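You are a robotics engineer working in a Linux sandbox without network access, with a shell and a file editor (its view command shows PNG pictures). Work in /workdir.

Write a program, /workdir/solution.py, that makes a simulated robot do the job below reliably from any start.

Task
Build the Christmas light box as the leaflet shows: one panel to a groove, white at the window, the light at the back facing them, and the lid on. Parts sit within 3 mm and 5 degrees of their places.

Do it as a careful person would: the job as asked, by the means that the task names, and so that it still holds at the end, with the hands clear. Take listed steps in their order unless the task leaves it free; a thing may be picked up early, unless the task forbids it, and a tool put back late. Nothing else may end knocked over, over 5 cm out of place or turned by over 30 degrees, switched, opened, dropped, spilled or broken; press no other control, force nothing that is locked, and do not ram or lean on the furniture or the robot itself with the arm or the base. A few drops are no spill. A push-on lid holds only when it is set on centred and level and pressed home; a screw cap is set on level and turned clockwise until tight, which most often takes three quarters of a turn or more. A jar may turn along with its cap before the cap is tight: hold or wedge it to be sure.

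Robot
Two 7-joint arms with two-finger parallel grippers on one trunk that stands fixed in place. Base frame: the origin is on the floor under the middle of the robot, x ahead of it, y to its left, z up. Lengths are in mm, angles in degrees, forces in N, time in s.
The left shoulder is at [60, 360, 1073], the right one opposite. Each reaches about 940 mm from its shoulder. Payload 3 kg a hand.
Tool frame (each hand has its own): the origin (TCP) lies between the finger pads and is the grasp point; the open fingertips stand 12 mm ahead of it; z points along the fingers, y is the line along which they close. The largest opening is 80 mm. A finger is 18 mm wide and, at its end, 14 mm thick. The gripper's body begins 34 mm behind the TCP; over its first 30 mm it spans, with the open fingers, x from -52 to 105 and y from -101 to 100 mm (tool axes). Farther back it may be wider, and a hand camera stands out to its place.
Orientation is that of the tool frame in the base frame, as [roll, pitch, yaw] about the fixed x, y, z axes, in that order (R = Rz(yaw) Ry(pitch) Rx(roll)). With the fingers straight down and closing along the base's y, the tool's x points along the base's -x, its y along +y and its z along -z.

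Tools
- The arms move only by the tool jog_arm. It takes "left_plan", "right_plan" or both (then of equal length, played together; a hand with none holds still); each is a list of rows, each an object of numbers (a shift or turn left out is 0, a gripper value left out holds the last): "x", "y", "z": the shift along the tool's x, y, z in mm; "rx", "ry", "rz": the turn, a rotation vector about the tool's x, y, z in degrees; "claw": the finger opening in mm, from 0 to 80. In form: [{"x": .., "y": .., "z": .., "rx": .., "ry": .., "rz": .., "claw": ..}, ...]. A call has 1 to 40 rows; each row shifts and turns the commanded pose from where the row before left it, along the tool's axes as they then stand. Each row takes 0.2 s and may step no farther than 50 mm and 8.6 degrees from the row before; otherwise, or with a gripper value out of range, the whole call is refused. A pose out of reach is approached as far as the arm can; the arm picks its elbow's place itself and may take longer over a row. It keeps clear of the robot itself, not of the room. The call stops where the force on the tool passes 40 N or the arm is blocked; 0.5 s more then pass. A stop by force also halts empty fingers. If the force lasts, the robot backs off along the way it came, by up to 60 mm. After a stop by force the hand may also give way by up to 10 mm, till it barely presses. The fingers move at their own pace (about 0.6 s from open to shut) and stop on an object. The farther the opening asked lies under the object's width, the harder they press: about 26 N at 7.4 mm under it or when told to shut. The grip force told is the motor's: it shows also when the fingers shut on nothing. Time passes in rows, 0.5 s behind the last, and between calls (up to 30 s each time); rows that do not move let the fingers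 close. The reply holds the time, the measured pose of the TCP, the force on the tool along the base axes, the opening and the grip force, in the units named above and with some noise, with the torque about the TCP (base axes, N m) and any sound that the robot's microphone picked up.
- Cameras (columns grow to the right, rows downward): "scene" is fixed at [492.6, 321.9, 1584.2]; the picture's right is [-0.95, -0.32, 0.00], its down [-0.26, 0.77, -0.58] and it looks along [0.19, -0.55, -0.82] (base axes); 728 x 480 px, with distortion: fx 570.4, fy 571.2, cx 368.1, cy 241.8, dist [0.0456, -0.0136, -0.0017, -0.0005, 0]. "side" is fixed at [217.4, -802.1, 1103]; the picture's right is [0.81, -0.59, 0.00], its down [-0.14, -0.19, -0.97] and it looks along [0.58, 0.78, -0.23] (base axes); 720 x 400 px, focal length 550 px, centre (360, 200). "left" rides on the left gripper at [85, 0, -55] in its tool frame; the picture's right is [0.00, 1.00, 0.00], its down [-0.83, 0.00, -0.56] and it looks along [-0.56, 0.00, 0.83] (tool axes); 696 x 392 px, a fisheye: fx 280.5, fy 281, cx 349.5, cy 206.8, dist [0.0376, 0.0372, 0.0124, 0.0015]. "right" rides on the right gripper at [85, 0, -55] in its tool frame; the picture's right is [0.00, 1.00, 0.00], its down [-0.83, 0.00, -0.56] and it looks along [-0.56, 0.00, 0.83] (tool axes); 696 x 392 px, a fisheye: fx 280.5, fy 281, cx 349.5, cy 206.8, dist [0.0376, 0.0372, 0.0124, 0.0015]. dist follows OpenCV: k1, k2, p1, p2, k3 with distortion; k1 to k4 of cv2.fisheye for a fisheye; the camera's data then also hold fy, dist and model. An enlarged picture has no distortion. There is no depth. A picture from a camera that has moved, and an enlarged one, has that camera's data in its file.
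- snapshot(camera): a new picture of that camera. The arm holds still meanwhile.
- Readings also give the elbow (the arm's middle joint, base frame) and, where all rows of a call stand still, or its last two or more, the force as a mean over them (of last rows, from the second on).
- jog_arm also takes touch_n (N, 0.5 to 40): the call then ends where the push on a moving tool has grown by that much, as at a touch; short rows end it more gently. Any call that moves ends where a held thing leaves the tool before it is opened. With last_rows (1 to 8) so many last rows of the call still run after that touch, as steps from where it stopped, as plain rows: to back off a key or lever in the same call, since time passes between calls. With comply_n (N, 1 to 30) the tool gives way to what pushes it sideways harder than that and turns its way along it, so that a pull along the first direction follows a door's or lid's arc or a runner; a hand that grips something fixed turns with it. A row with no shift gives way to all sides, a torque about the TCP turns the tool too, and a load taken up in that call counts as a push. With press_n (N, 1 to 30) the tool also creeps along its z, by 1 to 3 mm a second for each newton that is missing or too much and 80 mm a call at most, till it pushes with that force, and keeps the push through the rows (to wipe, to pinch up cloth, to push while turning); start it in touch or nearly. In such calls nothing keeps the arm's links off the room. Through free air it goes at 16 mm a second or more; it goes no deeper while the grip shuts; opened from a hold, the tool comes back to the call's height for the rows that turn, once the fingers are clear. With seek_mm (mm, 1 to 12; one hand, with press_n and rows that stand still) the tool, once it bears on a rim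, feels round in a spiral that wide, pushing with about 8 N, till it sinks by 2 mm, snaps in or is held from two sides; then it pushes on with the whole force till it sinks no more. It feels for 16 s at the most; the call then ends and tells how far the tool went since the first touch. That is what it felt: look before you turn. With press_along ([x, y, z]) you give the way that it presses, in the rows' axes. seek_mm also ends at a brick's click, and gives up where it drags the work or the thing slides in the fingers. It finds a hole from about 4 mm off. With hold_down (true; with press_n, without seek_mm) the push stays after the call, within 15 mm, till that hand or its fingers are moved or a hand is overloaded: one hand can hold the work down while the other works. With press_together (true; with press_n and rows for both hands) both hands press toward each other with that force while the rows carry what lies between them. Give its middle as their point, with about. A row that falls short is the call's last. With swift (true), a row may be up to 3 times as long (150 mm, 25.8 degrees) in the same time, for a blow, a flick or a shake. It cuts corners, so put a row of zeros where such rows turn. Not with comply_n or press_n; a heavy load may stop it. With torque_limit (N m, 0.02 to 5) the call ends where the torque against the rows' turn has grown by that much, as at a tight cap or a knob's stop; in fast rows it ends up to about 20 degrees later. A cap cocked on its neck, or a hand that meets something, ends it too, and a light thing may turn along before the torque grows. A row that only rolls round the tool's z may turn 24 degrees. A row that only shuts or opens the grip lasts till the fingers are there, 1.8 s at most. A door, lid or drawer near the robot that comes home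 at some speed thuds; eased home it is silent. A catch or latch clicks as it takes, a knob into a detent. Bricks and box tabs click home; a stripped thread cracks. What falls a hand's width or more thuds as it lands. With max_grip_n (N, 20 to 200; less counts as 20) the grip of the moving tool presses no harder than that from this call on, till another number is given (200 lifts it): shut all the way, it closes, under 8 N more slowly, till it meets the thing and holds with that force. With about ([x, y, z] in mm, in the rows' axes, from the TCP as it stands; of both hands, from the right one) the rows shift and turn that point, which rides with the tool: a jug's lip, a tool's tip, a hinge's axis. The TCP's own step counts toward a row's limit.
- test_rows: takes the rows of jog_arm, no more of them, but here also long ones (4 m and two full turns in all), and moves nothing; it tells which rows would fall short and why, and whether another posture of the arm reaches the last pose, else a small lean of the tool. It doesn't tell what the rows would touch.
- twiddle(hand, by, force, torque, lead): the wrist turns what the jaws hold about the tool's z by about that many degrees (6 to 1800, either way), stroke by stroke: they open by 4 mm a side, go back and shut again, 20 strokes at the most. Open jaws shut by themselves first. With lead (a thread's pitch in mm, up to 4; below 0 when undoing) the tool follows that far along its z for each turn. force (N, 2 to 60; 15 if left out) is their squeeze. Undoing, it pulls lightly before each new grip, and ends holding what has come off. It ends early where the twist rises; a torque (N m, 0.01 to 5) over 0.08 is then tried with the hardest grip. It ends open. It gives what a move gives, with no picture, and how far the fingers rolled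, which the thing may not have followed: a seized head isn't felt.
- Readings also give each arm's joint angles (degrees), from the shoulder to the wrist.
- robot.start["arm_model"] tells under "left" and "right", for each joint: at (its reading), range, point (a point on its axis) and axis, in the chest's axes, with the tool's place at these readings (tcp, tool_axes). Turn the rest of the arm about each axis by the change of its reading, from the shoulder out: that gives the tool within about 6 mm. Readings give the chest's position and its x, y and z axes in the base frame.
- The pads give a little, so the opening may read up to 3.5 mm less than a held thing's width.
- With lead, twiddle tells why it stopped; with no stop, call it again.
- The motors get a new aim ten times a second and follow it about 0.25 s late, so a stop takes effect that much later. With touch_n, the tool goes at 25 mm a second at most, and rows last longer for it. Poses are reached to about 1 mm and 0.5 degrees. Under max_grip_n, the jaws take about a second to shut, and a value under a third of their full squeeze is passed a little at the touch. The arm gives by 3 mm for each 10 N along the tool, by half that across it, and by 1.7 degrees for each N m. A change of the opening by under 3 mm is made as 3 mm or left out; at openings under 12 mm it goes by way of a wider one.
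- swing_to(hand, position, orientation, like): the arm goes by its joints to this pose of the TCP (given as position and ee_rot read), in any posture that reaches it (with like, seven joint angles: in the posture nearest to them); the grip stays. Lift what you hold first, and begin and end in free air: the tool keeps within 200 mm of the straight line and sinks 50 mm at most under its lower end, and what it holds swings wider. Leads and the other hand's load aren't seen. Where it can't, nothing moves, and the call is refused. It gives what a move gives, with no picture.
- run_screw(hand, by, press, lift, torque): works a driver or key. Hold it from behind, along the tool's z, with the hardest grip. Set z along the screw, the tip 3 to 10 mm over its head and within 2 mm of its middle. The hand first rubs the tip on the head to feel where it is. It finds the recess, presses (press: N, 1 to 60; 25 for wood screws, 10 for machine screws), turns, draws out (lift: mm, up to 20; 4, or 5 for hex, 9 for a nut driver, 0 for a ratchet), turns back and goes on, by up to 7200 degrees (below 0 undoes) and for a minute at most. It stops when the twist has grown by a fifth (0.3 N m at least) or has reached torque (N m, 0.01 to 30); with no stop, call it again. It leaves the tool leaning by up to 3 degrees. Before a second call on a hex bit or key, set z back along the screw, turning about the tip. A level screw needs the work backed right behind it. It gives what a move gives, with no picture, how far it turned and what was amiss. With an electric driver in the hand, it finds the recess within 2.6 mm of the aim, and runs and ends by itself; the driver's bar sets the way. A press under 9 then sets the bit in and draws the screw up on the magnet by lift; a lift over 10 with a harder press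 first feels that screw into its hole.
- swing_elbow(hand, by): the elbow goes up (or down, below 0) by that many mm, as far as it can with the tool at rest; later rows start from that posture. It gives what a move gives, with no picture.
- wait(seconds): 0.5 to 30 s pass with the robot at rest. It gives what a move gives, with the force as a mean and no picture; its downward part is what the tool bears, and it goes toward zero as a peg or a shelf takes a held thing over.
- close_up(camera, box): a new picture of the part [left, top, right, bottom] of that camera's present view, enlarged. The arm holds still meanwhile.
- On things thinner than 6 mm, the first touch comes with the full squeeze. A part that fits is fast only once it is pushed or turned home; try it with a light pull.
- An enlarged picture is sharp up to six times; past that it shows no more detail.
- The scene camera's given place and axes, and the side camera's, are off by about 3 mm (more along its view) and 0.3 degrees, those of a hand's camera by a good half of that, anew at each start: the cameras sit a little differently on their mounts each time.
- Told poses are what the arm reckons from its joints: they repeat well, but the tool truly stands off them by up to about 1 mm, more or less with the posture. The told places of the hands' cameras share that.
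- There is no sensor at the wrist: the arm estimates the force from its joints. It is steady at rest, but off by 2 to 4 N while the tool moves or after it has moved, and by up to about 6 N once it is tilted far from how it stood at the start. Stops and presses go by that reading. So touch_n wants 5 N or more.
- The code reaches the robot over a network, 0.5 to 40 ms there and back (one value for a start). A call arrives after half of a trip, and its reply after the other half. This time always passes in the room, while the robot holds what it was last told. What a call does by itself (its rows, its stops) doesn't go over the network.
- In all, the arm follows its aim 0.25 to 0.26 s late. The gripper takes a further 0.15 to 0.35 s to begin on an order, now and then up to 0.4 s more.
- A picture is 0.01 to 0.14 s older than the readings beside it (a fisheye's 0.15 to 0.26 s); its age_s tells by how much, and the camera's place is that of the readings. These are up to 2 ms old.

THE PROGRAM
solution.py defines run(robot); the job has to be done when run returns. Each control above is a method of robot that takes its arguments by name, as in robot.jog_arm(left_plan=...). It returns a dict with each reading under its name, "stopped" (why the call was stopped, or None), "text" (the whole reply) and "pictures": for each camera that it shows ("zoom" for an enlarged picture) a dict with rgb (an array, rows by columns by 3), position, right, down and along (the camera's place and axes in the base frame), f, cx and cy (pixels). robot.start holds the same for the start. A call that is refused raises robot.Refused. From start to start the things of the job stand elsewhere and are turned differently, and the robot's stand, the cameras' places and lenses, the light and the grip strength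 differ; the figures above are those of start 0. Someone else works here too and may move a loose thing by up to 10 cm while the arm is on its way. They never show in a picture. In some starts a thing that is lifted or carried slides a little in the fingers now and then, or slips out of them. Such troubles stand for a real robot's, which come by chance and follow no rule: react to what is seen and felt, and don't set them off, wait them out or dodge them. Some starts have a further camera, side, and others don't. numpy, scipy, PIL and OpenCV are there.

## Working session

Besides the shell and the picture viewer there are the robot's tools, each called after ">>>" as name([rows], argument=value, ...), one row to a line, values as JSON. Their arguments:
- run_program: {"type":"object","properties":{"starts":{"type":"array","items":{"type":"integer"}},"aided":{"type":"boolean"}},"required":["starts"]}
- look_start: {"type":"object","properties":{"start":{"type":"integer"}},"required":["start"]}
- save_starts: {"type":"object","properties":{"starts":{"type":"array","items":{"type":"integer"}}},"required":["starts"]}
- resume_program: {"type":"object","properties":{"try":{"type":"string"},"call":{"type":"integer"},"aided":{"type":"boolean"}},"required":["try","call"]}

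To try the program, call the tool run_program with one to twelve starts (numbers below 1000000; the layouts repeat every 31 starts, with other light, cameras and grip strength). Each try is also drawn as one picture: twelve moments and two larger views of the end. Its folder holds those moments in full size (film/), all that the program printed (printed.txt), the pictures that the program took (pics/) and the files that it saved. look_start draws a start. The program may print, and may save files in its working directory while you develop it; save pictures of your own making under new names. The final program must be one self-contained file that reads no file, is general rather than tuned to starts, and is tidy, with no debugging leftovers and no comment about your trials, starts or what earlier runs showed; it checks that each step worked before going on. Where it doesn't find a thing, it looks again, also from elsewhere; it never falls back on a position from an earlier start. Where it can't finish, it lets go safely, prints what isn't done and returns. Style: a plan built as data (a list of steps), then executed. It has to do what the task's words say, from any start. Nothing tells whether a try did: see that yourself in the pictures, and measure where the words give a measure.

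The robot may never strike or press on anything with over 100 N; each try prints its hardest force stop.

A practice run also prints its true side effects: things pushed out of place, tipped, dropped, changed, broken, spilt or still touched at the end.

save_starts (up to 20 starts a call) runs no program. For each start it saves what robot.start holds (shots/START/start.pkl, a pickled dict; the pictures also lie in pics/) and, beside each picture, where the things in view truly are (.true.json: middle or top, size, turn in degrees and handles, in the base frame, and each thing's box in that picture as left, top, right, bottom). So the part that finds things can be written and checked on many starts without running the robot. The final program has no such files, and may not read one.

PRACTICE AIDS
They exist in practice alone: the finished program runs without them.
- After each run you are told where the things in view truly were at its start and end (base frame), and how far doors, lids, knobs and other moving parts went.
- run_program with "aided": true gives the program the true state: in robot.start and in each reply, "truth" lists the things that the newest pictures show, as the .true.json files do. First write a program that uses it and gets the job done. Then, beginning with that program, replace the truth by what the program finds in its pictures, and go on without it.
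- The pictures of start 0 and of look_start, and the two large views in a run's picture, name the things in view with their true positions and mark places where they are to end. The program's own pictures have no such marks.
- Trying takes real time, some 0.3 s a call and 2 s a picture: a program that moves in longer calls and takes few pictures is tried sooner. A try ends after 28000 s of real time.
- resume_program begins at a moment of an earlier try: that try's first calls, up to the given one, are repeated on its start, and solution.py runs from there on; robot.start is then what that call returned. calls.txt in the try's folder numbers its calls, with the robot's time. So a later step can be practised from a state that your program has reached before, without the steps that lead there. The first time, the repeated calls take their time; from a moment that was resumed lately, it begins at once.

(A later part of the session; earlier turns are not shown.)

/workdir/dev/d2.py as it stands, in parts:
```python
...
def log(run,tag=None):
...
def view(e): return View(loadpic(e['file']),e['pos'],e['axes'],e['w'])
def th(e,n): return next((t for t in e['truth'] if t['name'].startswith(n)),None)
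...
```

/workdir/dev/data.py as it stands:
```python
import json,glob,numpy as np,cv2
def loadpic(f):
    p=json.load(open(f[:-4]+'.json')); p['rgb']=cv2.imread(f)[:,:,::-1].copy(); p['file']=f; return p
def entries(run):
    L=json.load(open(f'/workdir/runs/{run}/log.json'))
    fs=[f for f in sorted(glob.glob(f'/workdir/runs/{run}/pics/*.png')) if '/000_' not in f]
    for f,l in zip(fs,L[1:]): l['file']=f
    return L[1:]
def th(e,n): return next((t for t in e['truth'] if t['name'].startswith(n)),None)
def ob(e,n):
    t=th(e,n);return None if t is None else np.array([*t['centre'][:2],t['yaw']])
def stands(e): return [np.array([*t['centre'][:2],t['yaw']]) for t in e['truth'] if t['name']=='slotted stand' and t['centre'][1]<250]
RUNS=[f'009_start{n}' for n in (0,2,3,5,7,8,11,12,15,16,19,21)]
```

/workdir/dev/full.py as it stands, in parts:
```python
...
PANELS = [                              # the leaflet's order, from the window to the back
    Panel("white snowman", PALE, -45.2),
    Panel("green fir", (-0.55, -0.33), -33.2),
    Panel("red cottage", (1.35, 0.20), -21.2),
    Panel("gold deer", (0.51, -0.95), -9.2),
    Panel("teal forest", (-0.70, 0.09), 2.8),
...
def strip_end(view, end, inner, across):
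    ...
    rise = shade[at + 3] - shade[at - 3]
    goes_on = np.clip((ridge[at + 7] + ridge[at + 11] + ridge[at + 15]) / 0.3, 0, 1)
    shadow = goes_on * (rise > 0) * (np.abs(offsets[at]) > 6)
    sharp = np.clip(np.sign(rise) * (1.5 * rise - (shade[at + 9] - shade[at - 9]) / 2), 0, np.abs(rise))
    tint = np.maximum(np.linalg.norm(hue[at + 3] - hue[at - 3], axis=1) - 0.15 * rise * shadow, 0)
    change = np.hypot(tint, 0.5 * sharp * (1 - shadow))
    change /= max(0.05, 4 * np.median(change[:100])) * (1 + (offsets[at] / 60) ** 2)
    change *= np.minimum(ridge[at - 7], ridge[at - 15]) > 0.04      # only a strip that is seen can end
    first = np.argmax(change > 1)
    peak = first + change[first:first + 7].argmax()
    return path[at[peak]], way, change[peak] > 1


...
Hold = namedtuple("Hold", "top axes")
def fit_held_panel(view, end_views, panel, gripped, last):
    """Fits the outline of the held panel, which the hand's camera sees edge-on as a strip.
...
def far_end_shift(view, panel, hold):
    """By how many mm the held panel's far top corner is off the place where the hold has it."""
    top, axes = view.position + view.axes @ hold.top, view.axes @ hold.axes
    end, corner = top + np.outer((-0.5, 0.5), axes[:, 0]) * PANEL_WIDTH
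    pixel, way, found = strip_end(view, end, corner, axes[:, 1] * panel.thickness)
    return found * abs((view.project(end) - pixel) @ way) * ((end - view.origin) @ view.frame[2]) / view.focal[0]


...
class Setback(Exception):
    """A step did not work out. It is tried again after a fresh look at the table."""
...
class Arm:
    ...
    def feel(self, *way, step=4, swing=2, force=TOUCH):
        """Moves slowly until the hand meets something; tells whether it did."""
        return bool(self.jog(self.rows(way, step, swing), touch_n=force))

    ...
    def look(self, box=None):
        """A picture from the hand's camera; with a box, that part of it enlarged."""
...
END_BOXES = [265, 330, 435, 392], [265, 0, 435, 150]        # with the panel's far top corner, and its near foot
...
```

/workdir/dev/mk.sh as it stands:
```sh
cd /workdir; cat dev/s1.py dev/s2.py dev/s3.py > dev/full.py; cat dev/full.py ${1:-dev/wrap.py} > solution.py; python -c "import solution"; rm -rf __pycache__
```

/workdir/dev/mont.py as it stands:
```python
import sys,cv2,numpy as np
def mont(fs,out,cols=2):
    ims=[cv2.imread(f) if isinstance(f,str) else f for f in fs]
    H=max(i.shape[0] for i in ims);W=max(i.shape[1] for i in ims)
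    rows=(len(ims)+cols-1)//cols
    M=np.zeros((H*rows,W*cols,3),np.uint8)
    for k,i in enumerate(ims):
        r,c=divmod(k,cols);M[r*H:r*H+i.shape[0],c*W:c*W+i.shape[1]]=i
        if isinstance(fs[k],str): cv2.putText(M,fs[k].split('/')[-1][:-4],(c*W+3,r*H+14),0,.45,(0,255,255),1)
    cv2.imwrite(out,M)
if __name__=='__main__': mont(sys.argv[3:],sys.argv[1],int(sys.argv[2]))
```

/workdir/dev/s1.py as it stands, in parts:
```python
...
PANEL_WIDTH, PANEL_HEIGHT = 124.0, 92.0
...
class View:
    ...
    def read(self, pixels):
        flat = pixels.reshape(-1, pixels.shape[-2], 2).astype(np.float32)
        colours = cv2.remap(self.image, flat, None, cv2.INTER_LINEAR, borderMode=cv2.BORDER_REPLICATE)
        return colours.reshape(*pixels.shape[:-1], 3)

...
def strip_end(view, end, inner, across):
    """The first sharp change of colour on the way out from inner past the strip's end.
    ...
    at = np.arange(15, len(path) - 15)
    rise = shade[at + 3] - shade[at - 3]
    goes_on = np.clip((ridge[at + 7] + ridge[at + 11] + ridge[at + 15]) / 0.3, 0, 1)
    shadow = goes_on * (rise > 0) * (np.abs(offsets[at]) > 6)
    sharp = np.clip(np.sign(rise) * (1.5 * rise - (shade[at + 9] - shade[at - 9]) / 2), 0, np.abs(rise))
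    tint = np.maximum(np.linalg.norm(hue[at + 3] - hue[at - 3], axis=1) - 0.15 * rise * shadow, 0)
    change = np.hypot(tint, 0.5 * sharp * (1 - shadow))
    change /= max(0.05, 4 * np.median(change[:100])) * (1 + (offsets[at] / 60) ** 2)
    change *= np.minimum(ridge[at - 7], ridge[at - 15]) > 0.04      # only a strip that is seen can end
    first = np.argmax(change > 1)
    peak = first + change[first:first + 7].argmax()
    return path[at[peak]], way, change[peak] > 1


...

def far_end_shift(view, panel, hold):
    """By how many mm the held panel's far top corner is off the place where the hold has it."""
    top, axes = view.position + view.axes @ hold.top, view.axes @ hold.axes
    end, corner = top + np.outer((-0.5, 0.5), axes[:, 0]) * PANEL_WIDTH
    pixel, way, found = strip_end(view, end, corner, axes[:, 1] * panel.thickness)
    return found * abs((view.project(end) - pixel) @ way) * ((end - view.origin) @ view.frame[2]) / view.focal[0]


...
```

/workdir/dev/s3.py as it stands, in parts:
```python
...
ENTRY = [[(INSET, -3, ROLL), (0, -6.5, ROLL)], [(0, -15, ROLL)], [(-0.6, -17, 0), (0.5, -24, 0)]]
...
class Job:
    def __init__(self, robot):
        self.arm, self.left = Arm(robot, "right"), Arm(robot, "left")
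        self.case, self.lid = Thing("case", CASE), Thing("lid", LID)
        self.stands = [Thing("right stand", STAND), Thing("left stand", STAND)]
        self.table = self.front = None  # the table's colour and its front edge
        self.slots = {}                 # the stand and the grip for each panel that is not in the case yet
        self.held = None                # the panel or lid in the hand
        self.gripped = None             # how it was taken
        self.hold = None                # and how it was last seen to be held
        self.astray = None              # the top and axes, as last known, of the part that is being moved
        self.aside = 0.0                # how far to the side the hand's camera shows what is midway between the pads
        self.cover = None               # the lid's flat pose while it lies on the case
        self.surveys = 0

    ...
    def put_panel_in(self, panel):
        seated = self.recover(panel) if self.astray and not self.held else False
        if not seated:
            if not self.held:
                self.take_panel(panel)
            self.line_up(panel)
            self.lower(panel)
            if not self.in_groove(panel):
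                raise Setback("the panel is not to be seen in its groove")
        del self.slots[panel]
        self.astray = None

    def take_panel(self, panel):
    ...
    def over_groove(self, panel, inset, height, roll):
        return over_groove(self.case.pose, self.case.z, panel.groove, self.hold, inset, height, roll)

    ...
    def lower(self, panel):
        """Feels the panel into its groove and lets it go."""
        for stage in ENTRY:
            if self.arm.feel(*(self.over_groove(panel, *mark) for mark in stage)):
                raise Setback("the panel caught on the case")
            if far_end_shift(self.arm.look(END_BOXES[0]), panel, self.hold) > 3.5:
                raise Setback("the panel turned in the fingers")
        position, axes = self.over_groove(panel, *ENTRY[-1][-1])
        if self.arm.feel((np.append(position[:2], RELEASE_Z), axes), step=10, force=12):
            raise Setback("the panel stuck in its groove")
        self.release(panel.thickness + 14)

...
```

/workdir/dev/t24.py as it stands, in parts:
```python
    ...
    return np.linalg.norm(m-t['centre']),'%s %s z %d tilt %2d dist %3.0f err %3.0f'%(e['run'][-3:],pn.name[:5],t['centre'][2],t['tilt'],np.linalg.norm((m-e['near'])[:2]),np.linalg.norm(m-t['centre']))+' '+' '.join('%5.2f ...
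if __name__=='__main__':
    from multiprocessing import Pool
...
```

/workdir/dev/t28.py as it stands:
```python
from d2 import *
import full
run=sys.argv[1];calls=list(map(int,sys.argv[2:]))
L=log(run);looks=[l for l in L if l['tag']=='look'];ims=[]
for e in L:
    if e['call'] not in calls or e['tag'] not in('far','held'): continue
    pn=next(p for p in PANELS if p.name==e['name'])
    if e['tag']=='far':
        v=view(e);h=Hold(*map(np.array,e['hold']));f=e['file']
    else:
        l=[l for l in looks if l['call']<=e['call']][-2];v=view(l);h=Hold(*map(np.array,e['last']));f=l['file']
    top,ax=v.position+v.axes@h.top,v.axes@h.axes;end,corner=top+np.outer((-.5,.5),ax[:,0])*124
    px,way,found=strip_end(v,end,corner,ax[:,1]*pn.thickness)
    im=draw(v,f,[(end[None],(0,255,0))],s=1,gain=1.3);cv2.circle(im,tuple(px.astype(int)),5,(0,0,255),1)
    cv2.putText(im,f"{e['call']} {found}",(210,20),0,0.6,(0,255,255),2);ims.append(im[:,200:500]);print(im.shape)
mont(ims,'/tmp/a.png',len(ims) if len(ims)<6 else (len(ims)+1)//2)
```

View /tmp/a.png

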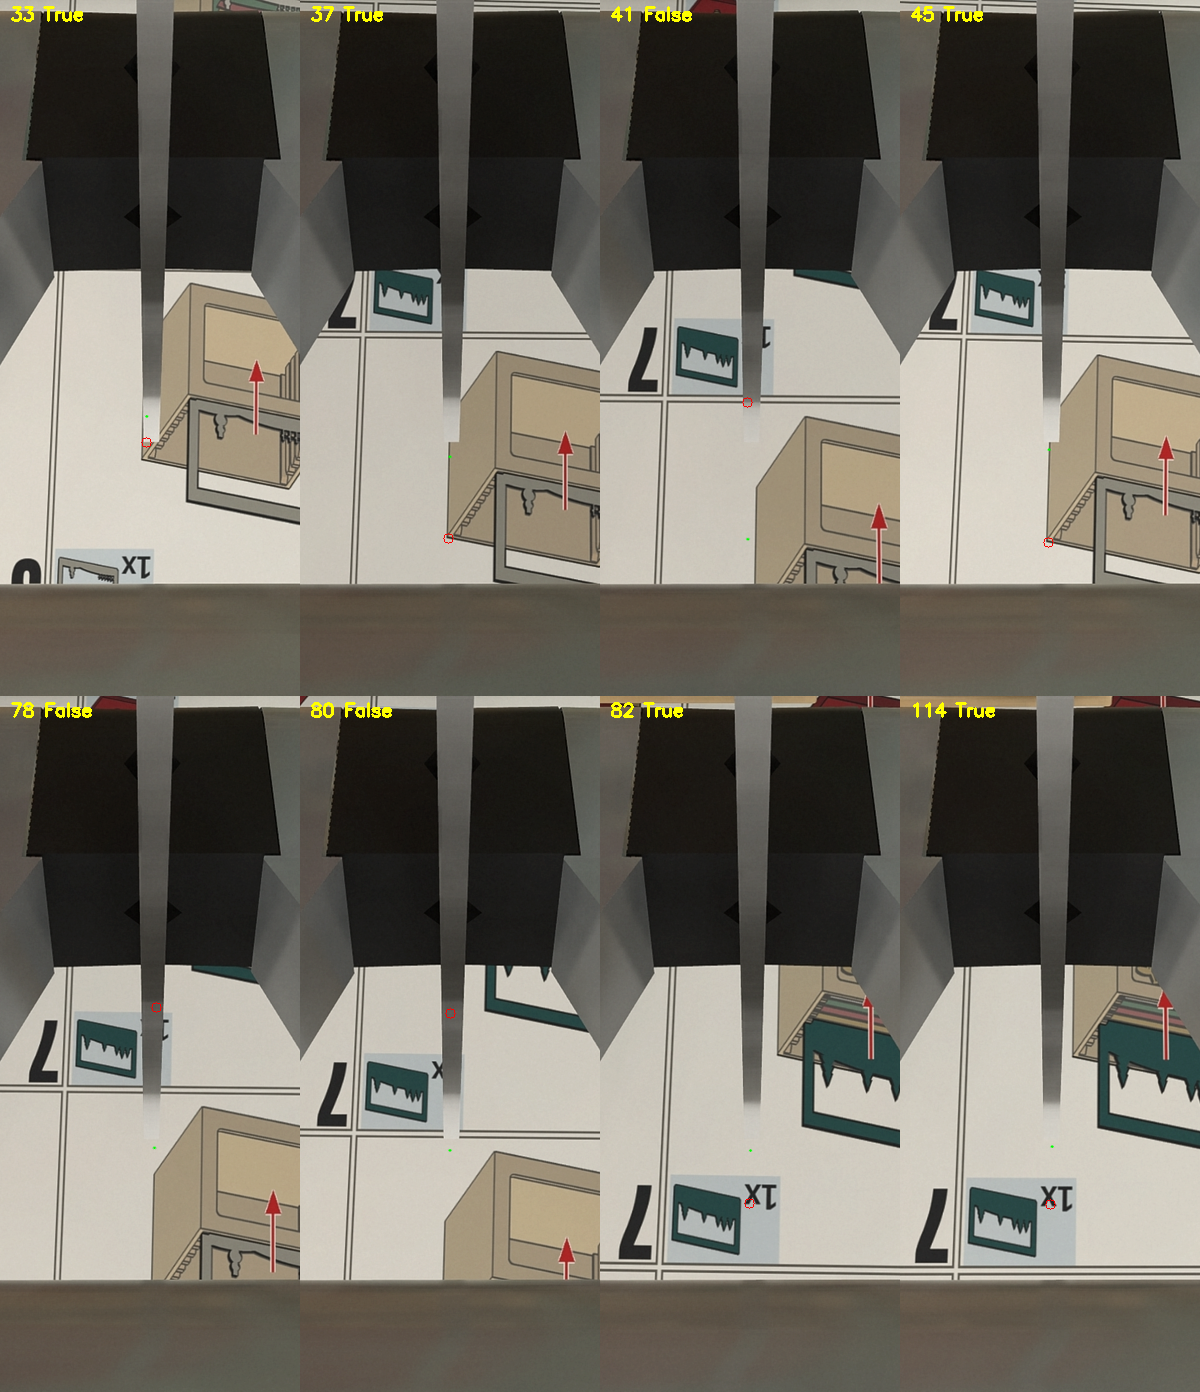

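```bash
cd /workdir/dev; cat > t26.py <<'E'
from d2 import *
import full,inspect
SRC=inspect.getsource(full.strip_end)
OLD="    first = np.argmax(change > 1)"
def V(o,t=0.04): return f"    change *= ~np.maximum.accumulate((ridge[at - 7] < {t}) & (offsets[at] > {o}))\n"+OLD
VAR={'old':OLD,'-50':V(-50),'-25':V(-25),'-25b':V(-25,.025),'0':V(0)}
def job(r):
    out=[]
    L=log(r.split('/')[-1]);looks=[l for l in L if l['tag']=='look']
    for e in L:
        if e['tag'] not in('far','held'): continue
        pn=next(p for p in PANELS if p.name==e['name']);t=th(e,pn.name+' panel');row=[]
        if e['tag']=='far': v=view(e)
        else: W=[view(l) for l in [l for l in looks if l['call']<=e['call']][-3:]]
        for k,w in VAR.items():
            exec(SRC.replace(OLD,w),full.__dict__)
            if e['tag']=='far': row.append(full.far_end_shift(v,pn,Hold(*map(np.array,e['hold']))))
            else:
                h,s=full.fit_held_panel(W[0],W[1:],pn,Hold(*map(np.array,e['gripped'])),Hold(*map(np.array,e['last'])))
                q=e['axes']@h.axes;c=e['pos']+e['axes']@h.top+46*q[:,2]
                row.append(np.linalg.norm(((c-t['centre'])@q)[[0,2]]))
        out.append((e['tag'],e['name'],e['run'],e['call'],row))
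    return out
if __name__=='__main__':
    from multiprocessing import Pool
    with Pool(2) as p: R=sum(p.map(job,sorted(glob.glob('/workdir/runs/01[89]_*'))),[])
    for tag in('far','held'):
        A=np.array([r[4] for r in R if r[0]==tag],float);print(tag,len(A),list(VAR),'\n',np.percentile(A,[50,90,99,100],axis=0),(A==0).sum(0))
        for r in R:
            if r[0]==tag and (max(r[4])>2.2 if tag=='far' else np.ptp(r[4])>1.2): print('  ',r[1:4],np.array(r[4]))
E
time OMP_NUM_THREADS=1 python t26.py
```

```text
far 566 ['old', '-50', '-25', '-25b', '0'] 
 [[ 0.2  0.2  0.2  0.2  0.2]
 [ 0.5  0.5  0.5  0.5  0.5]
 [ 7.1  1.8  1.8  1.9  1.9]
 [11.5 11.5 11.5 11.5 11.5]] [17 77 54 43 27]
   ('red cottage', '018_start143', 130) [2.4 2.4 2.4 2.4 2.4]
   ('green fir', '019_start126', 74) [11.5 11.5 11.5 11.5 11.5]
   ('white snowman', '019_start136', 43) [2.9 0.  0.  2.9 2.9]
   ('white snowman', '019_start136', 45) [6.1 0.  0.  0.  0. ]
   ('white snowman', '019_start136', 77) [9.9 0.  0.  0.  0. ]
   ('white snowman', '019_start136', 109) [3.4 0.  0.  0.  0. ]
   ('white snowman', '019_start145', 82) [6.9 0.  0.  0.  0. ]
   ('white snowman', '019_start145', 114) [7.7 0.  0.  0.  0. ]
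   ('white snowman', '019_start145', 174) [7.4 0.  0.  0.  0. ]
   ('white snowman', '019_start145', 206) [8.1 0.  0.  0.  0. ]
   ('white snowman', '019_start145', 246) [10.  0.  0.  0.  0.]
   ('white snowman', '019_start157', 41) [5.7 0.  0.  0.  0. ]
held 394 ['old', '-50', '-25', '-25b', '0'] 
 [[ 2.4  2.4  2.4  2.4  2.4]
 [ 4.3  4.2  4.3  4.3  4.3]
 [ 8.3  5.2  5.2  5.2  5.2]
 [12.2  5.5  5.5  5.5  5.5]] [0 0 0 0 0]
   ('light', '018_start143', 244) [4.1 2.8 4.1 4.1 4.1]
   ('white snowman', '019_start129', 42) [3.8 2.4 3.8 3.8 3.8]
   ('white snowman', '019_start136', 63) [4.2 2.7 2.7 2.7 2.7]
   ('white snowman', '019_start145', 37) [11.7  5.   5.   5.   5. ]
   ('white snowman', '019_start145', 45) [12.  5.  5.  5.  5.]
   ('white snowman', '019_start145', 68) [7.5 4.4 4.4 4.4 4.4]
   ('white snowman', '019_start145', 100) [8.1 4.7 4.7 4.7 4.7]
   ('white snowman', '019_start145', 192) [8.9 5.  5.  5.  5. ]
   ('white snowman', '019_start145', 224) [8.2 4.7 4.7 4.7 4.7]
   ('white snowman', '019_start145', 232) [12.2  4.9  4.9  4.9  4.9]
real	4m5.093s
user	7m37.895s
sys	0m1.134s
```

```bash
cd /workdir/dev; grep -n -B8 -A12 "SETBACK" ../runs/019_start126/notes.txt | cut -c1-200 | head -60; python t28.py 019_start126 66 70 72 74 76 >/dev/null
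```

```text
24- 58    76   filling 0.86 true [1.  0.3 0. ] tilt 0
25- 58    76 put the green fir panel in
26- 60    79   track right stand [ 745.6 -375.4  -88.6] moved [-0.2  0.6 -0. ] err [-1.4  0.6 -0.6] dz -2.3 0.97
27- 68    89   held green slid [-0.8  2.5  2.5] [ 0.1 -0.8  0.2] 0.8011075 err [-1.6  2.5  2.6] tilt 4.6/4
28- 68    89   track case [ 808.7 -198.3 -149.2] moved [ 0.  -0.1 -0.5] err [-0.3  2.7 -0.2] dz -2.2 0.95
29- 72    90   held green slid [-0.1  2.7  2.6] [ 0.1 -1.3  0.2] 0.7630562 err [-1.3  2.6  2.8] tilt 5.1/4
30- 72    90   track case [ 808.8 -198.1 -148.6] moved [0.1 0.3 0.6] err [-0.2  2.9  0.4] dz -1.7 0.94
31- 74    93   far 11.51 tilt 3
32: 74    93 SETBACK the panel turned in the fingers
33- 92   116   held green slid [-1.9  2.5  1.8] [ 0.  -0.2  0.2] 0.8430213 err [-1.4  2.1  2. ] tilt 3.0/3
34- 92   116   track case [ 808.5 -198.  -148.5] moved [-0.6  1.7 -0. ] err [ 0.5  3.  -0.5] dz -2.0 0.95
35- 96   118   held green slid [-1.2  2.7  2.6] [ 0.  -1.1  0.2] 0.7687463 err [-1.3  3.1  3.2] tilt 5.0/4
36- 96   118   track case [ 808.4 -197.9 -148.5] moved [-0.1  0.1  0. ] err [ 0.4  3.1 -0.5] dz -1.9 0.94
37- 98   120   far 0.22 tilt 3
38-100   121   far 0.07 tilt 3
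39-102   123   far 0.45 tilt 1
40-106   128   track case [ 808.9 -198.1 -148.3] moved [ 0.5 -0.2  0.2] err [-0.1  2.9 -0.3] dz -2.0 0.95
41-106   128   filling 0.81 true [-0.4  0.4  0. ] tilt 0
42-106   128 put the red cottage panel in
43-108   132   track right stand [ 745.7 -375.9  -88.6] moved [-2.2 -1.4 -0.3] err [-1.3  0.1 -0.6] dz -1.9 0.99
44-116   141   held red c slid [-0.7  2.5  1.6] [-0.  -0.3  0.1] 0.88568956 err [-1.2  2.2  1.9] tilt 4.4/4
--
59-146   169   far 0.12 tilt 4
60-148   170   far 0.12 tilt 4
61-150   172   far 0.16 tilt 0
62-154   176   track case [ 808.  -197.7 -148.3] moved [-0.8 -0.5 -0.2] err [ 0.   2.3 -0.3] dz -2.6 0.93
63-154   176   filling 0.93 true [-0.8  0.3  0. ] tilt 0
64-154   176 put the teal forest panel in
65-156   180   track left stand [679.9  10.6 -96.5] moved [-0.2 -0.9 -0.1] err [-2.1  0.6 -0.5] dz -2.2 0.99
66-160   185 STOP stopped in row 4 (right hand): the held thing left the tool; the commanded pose is now the measured one [649.5, 14.0, 903.0] [1.1, -1.3, 1.4] 0.00
67:160   185 SETBACK stopped in row 4 (right hand): the held thing left the tool; the commanded pose is now the measured one
68-185   223   LOCATE teal  [648.1  13.7 839.8] [ 3.3 -0.   0. ] 0.40 err [-0.6 -1.7 -0.8] true [649.0, 13.0, 793.0] tilt 0
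69-187   229   track case [ 808.2 -197.4 -148.2] moved [-0.6  1.  -0.1] err [ 0.2  2.6 -0.2] dz -1.9 0.95
70-187   229   filling 0.00 true [  22.  -267.7    2. ] tilt 0
71-189   233   track left stand [680.   11.  -96.5] moved [-3.3 -0.7 -0.1] err [-2.   1.  -0.5] dz -2.2 0.99
72-197   242   held teal  slid [-0.5  2.5  1.8] [-0.  -0.2  0.1] 0.8263497 err [-1.7  1.9  1.5] tilt 4.1/4
73-197   242   track case [ 808.3 -197.4 -148.2] moved [0.1 0.  0. ] err [ 0.3  2.6 -0.2] dz -1.8 0.93
74-201   244   held teal  slid [-0.3  2.3  1.7] [ 0.1 -0.1  0.2] 0.88692856 err [-1.1  2.3  2.2] tilt 4.0/4
75-201   244   track case [ 808.2 -197.5 -148.2] moved [-0.1 -0.1  0. ] err [ 0.2  2.5 -0.2] dz -1.9 0.92
76-203   246   far 0.12 tilt 4
77-205   248   far 0.07 tilt 4
78-207   249   far 0.54 tilt 0
79-211   254   track case [ 807.8 -197.7 -148.2] moved [-0.4 -0.2  0. ] err [-0.2  2.3 -0.2] dz -2.4 0.95
```

View /tmp/a.png

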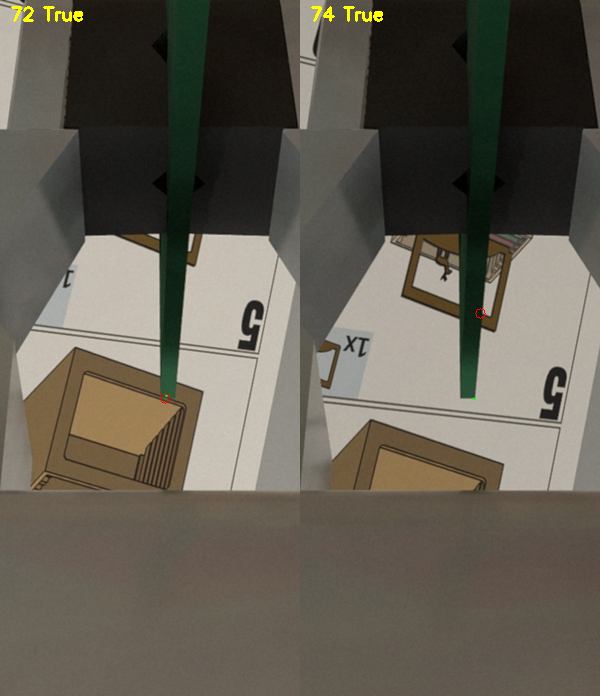

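```bash
cd /workdir/dev; python - <<'E'
import re
s=open('s1.py').read()
old="""    change *= np.minimum(ridge[at - 7], ridge[at - 15]) > 0.04      # only a strip that is seen can end
"""
new="""    change *= np.minimum(ridge[at - 7], ridge[at - 15]) > 0.04      # only a strip that is seen can end,
    change *= ~np.maximum.accumulate((ridge[at - 7] < 0.04) & (offsets[at] > 0))    # and none that has faded out
"""
assert old in s; s=s.replace(old,new); open('s1.py','w').write(s)
s=open('s3.py').read()
old="""        self.hold = None                # and how it was last seen to be held
"""
new=old+"""        self.doubted = None             # a hold that seemed to change on the panel's way in
"""
assert old in s; s=s.replace(old,new)
old="""        del self.slots[panel]
        self.astray = None
"""
new="""        del self.slots[panel]
        self.astray = self.doubted = None
"""
assert old in s; s=s.replace(old,new)
old='''        """Feels the panel into its groove and lets it go."""
        for stage in ENTRY:
            if self.arm.feel(*(self.over_groove(panel, *mark) for mark in stage)):
                raise Setback("the panel caught on the case")
            if far_end_shift(self.arm.look(END_BOXES[0]), panel, self.hold) > 3.5:
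                raise Setback("the panel turned in the fingers")
'''
new='''        """Feels the panel into its groove and lets it go. Its far end is watched, unless that has just misled."""
        misled = self.doubted and np.linalg.norm(far_corner(self.doubted) - far_corner(self.hold)) < 2
        for stage in ENTRY:
            if self.arm.feel(*(self.over_groove(panel, *mark) for mark in stage)):
                raise Setback("the panel caught on the case")
            if not misled and far_end_shift(self.arm.look(END_BOXES[0]), panel, self.hold) > 3.5:
                self.doubted = self.hold
                raise Setback("the panel seems to have turned in the fingers")
'''
assert old in s; s=s.replace(old,new); open('s3.py','w').write(s)
s=open('s1.py').read()
old='''def far_end_shift(view, panel, hold):
    """By how many mm the held panel's far top corner is off the place where the hold has it."""
    top, axes = view.position + view.axes @ hold.top, view.axes @ hold.axes
    end, corner = top + np.outer((-0.5, 0.5), axes[:, 0]) * PANEL_WIDTH
    pixel, way, found = strip_end(view, end, corner, axes[:, 1] * panel.thickness)
'''
new='''def far_corner(hold):
    """The held panel's top corner that lies away from the camera, in the hand's frame."""
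    return hold.top - hold.axes[:, 0] * PANEL_WIDTH / 2


def far_end_shift(view, panel, hold):
    """By how many mm the held panel's far top corner is off the place where the hold has it."""
    end, axes = view.position + view.axes @ far_corner(hold), view.axes @ hold.axes
    pixel, way, found = strip_end(view, end, end + axes[:, 0] * PANEL_WIDTH, axes[:, 1] * panel.thickness)
'''
assert old in s; s=s.replace(old,new); open('s1.py','w').write(s)
E
cd ..; sh dev/mk.sh; awk 'length>120' dev/full.py
```

```text
(no output)
```

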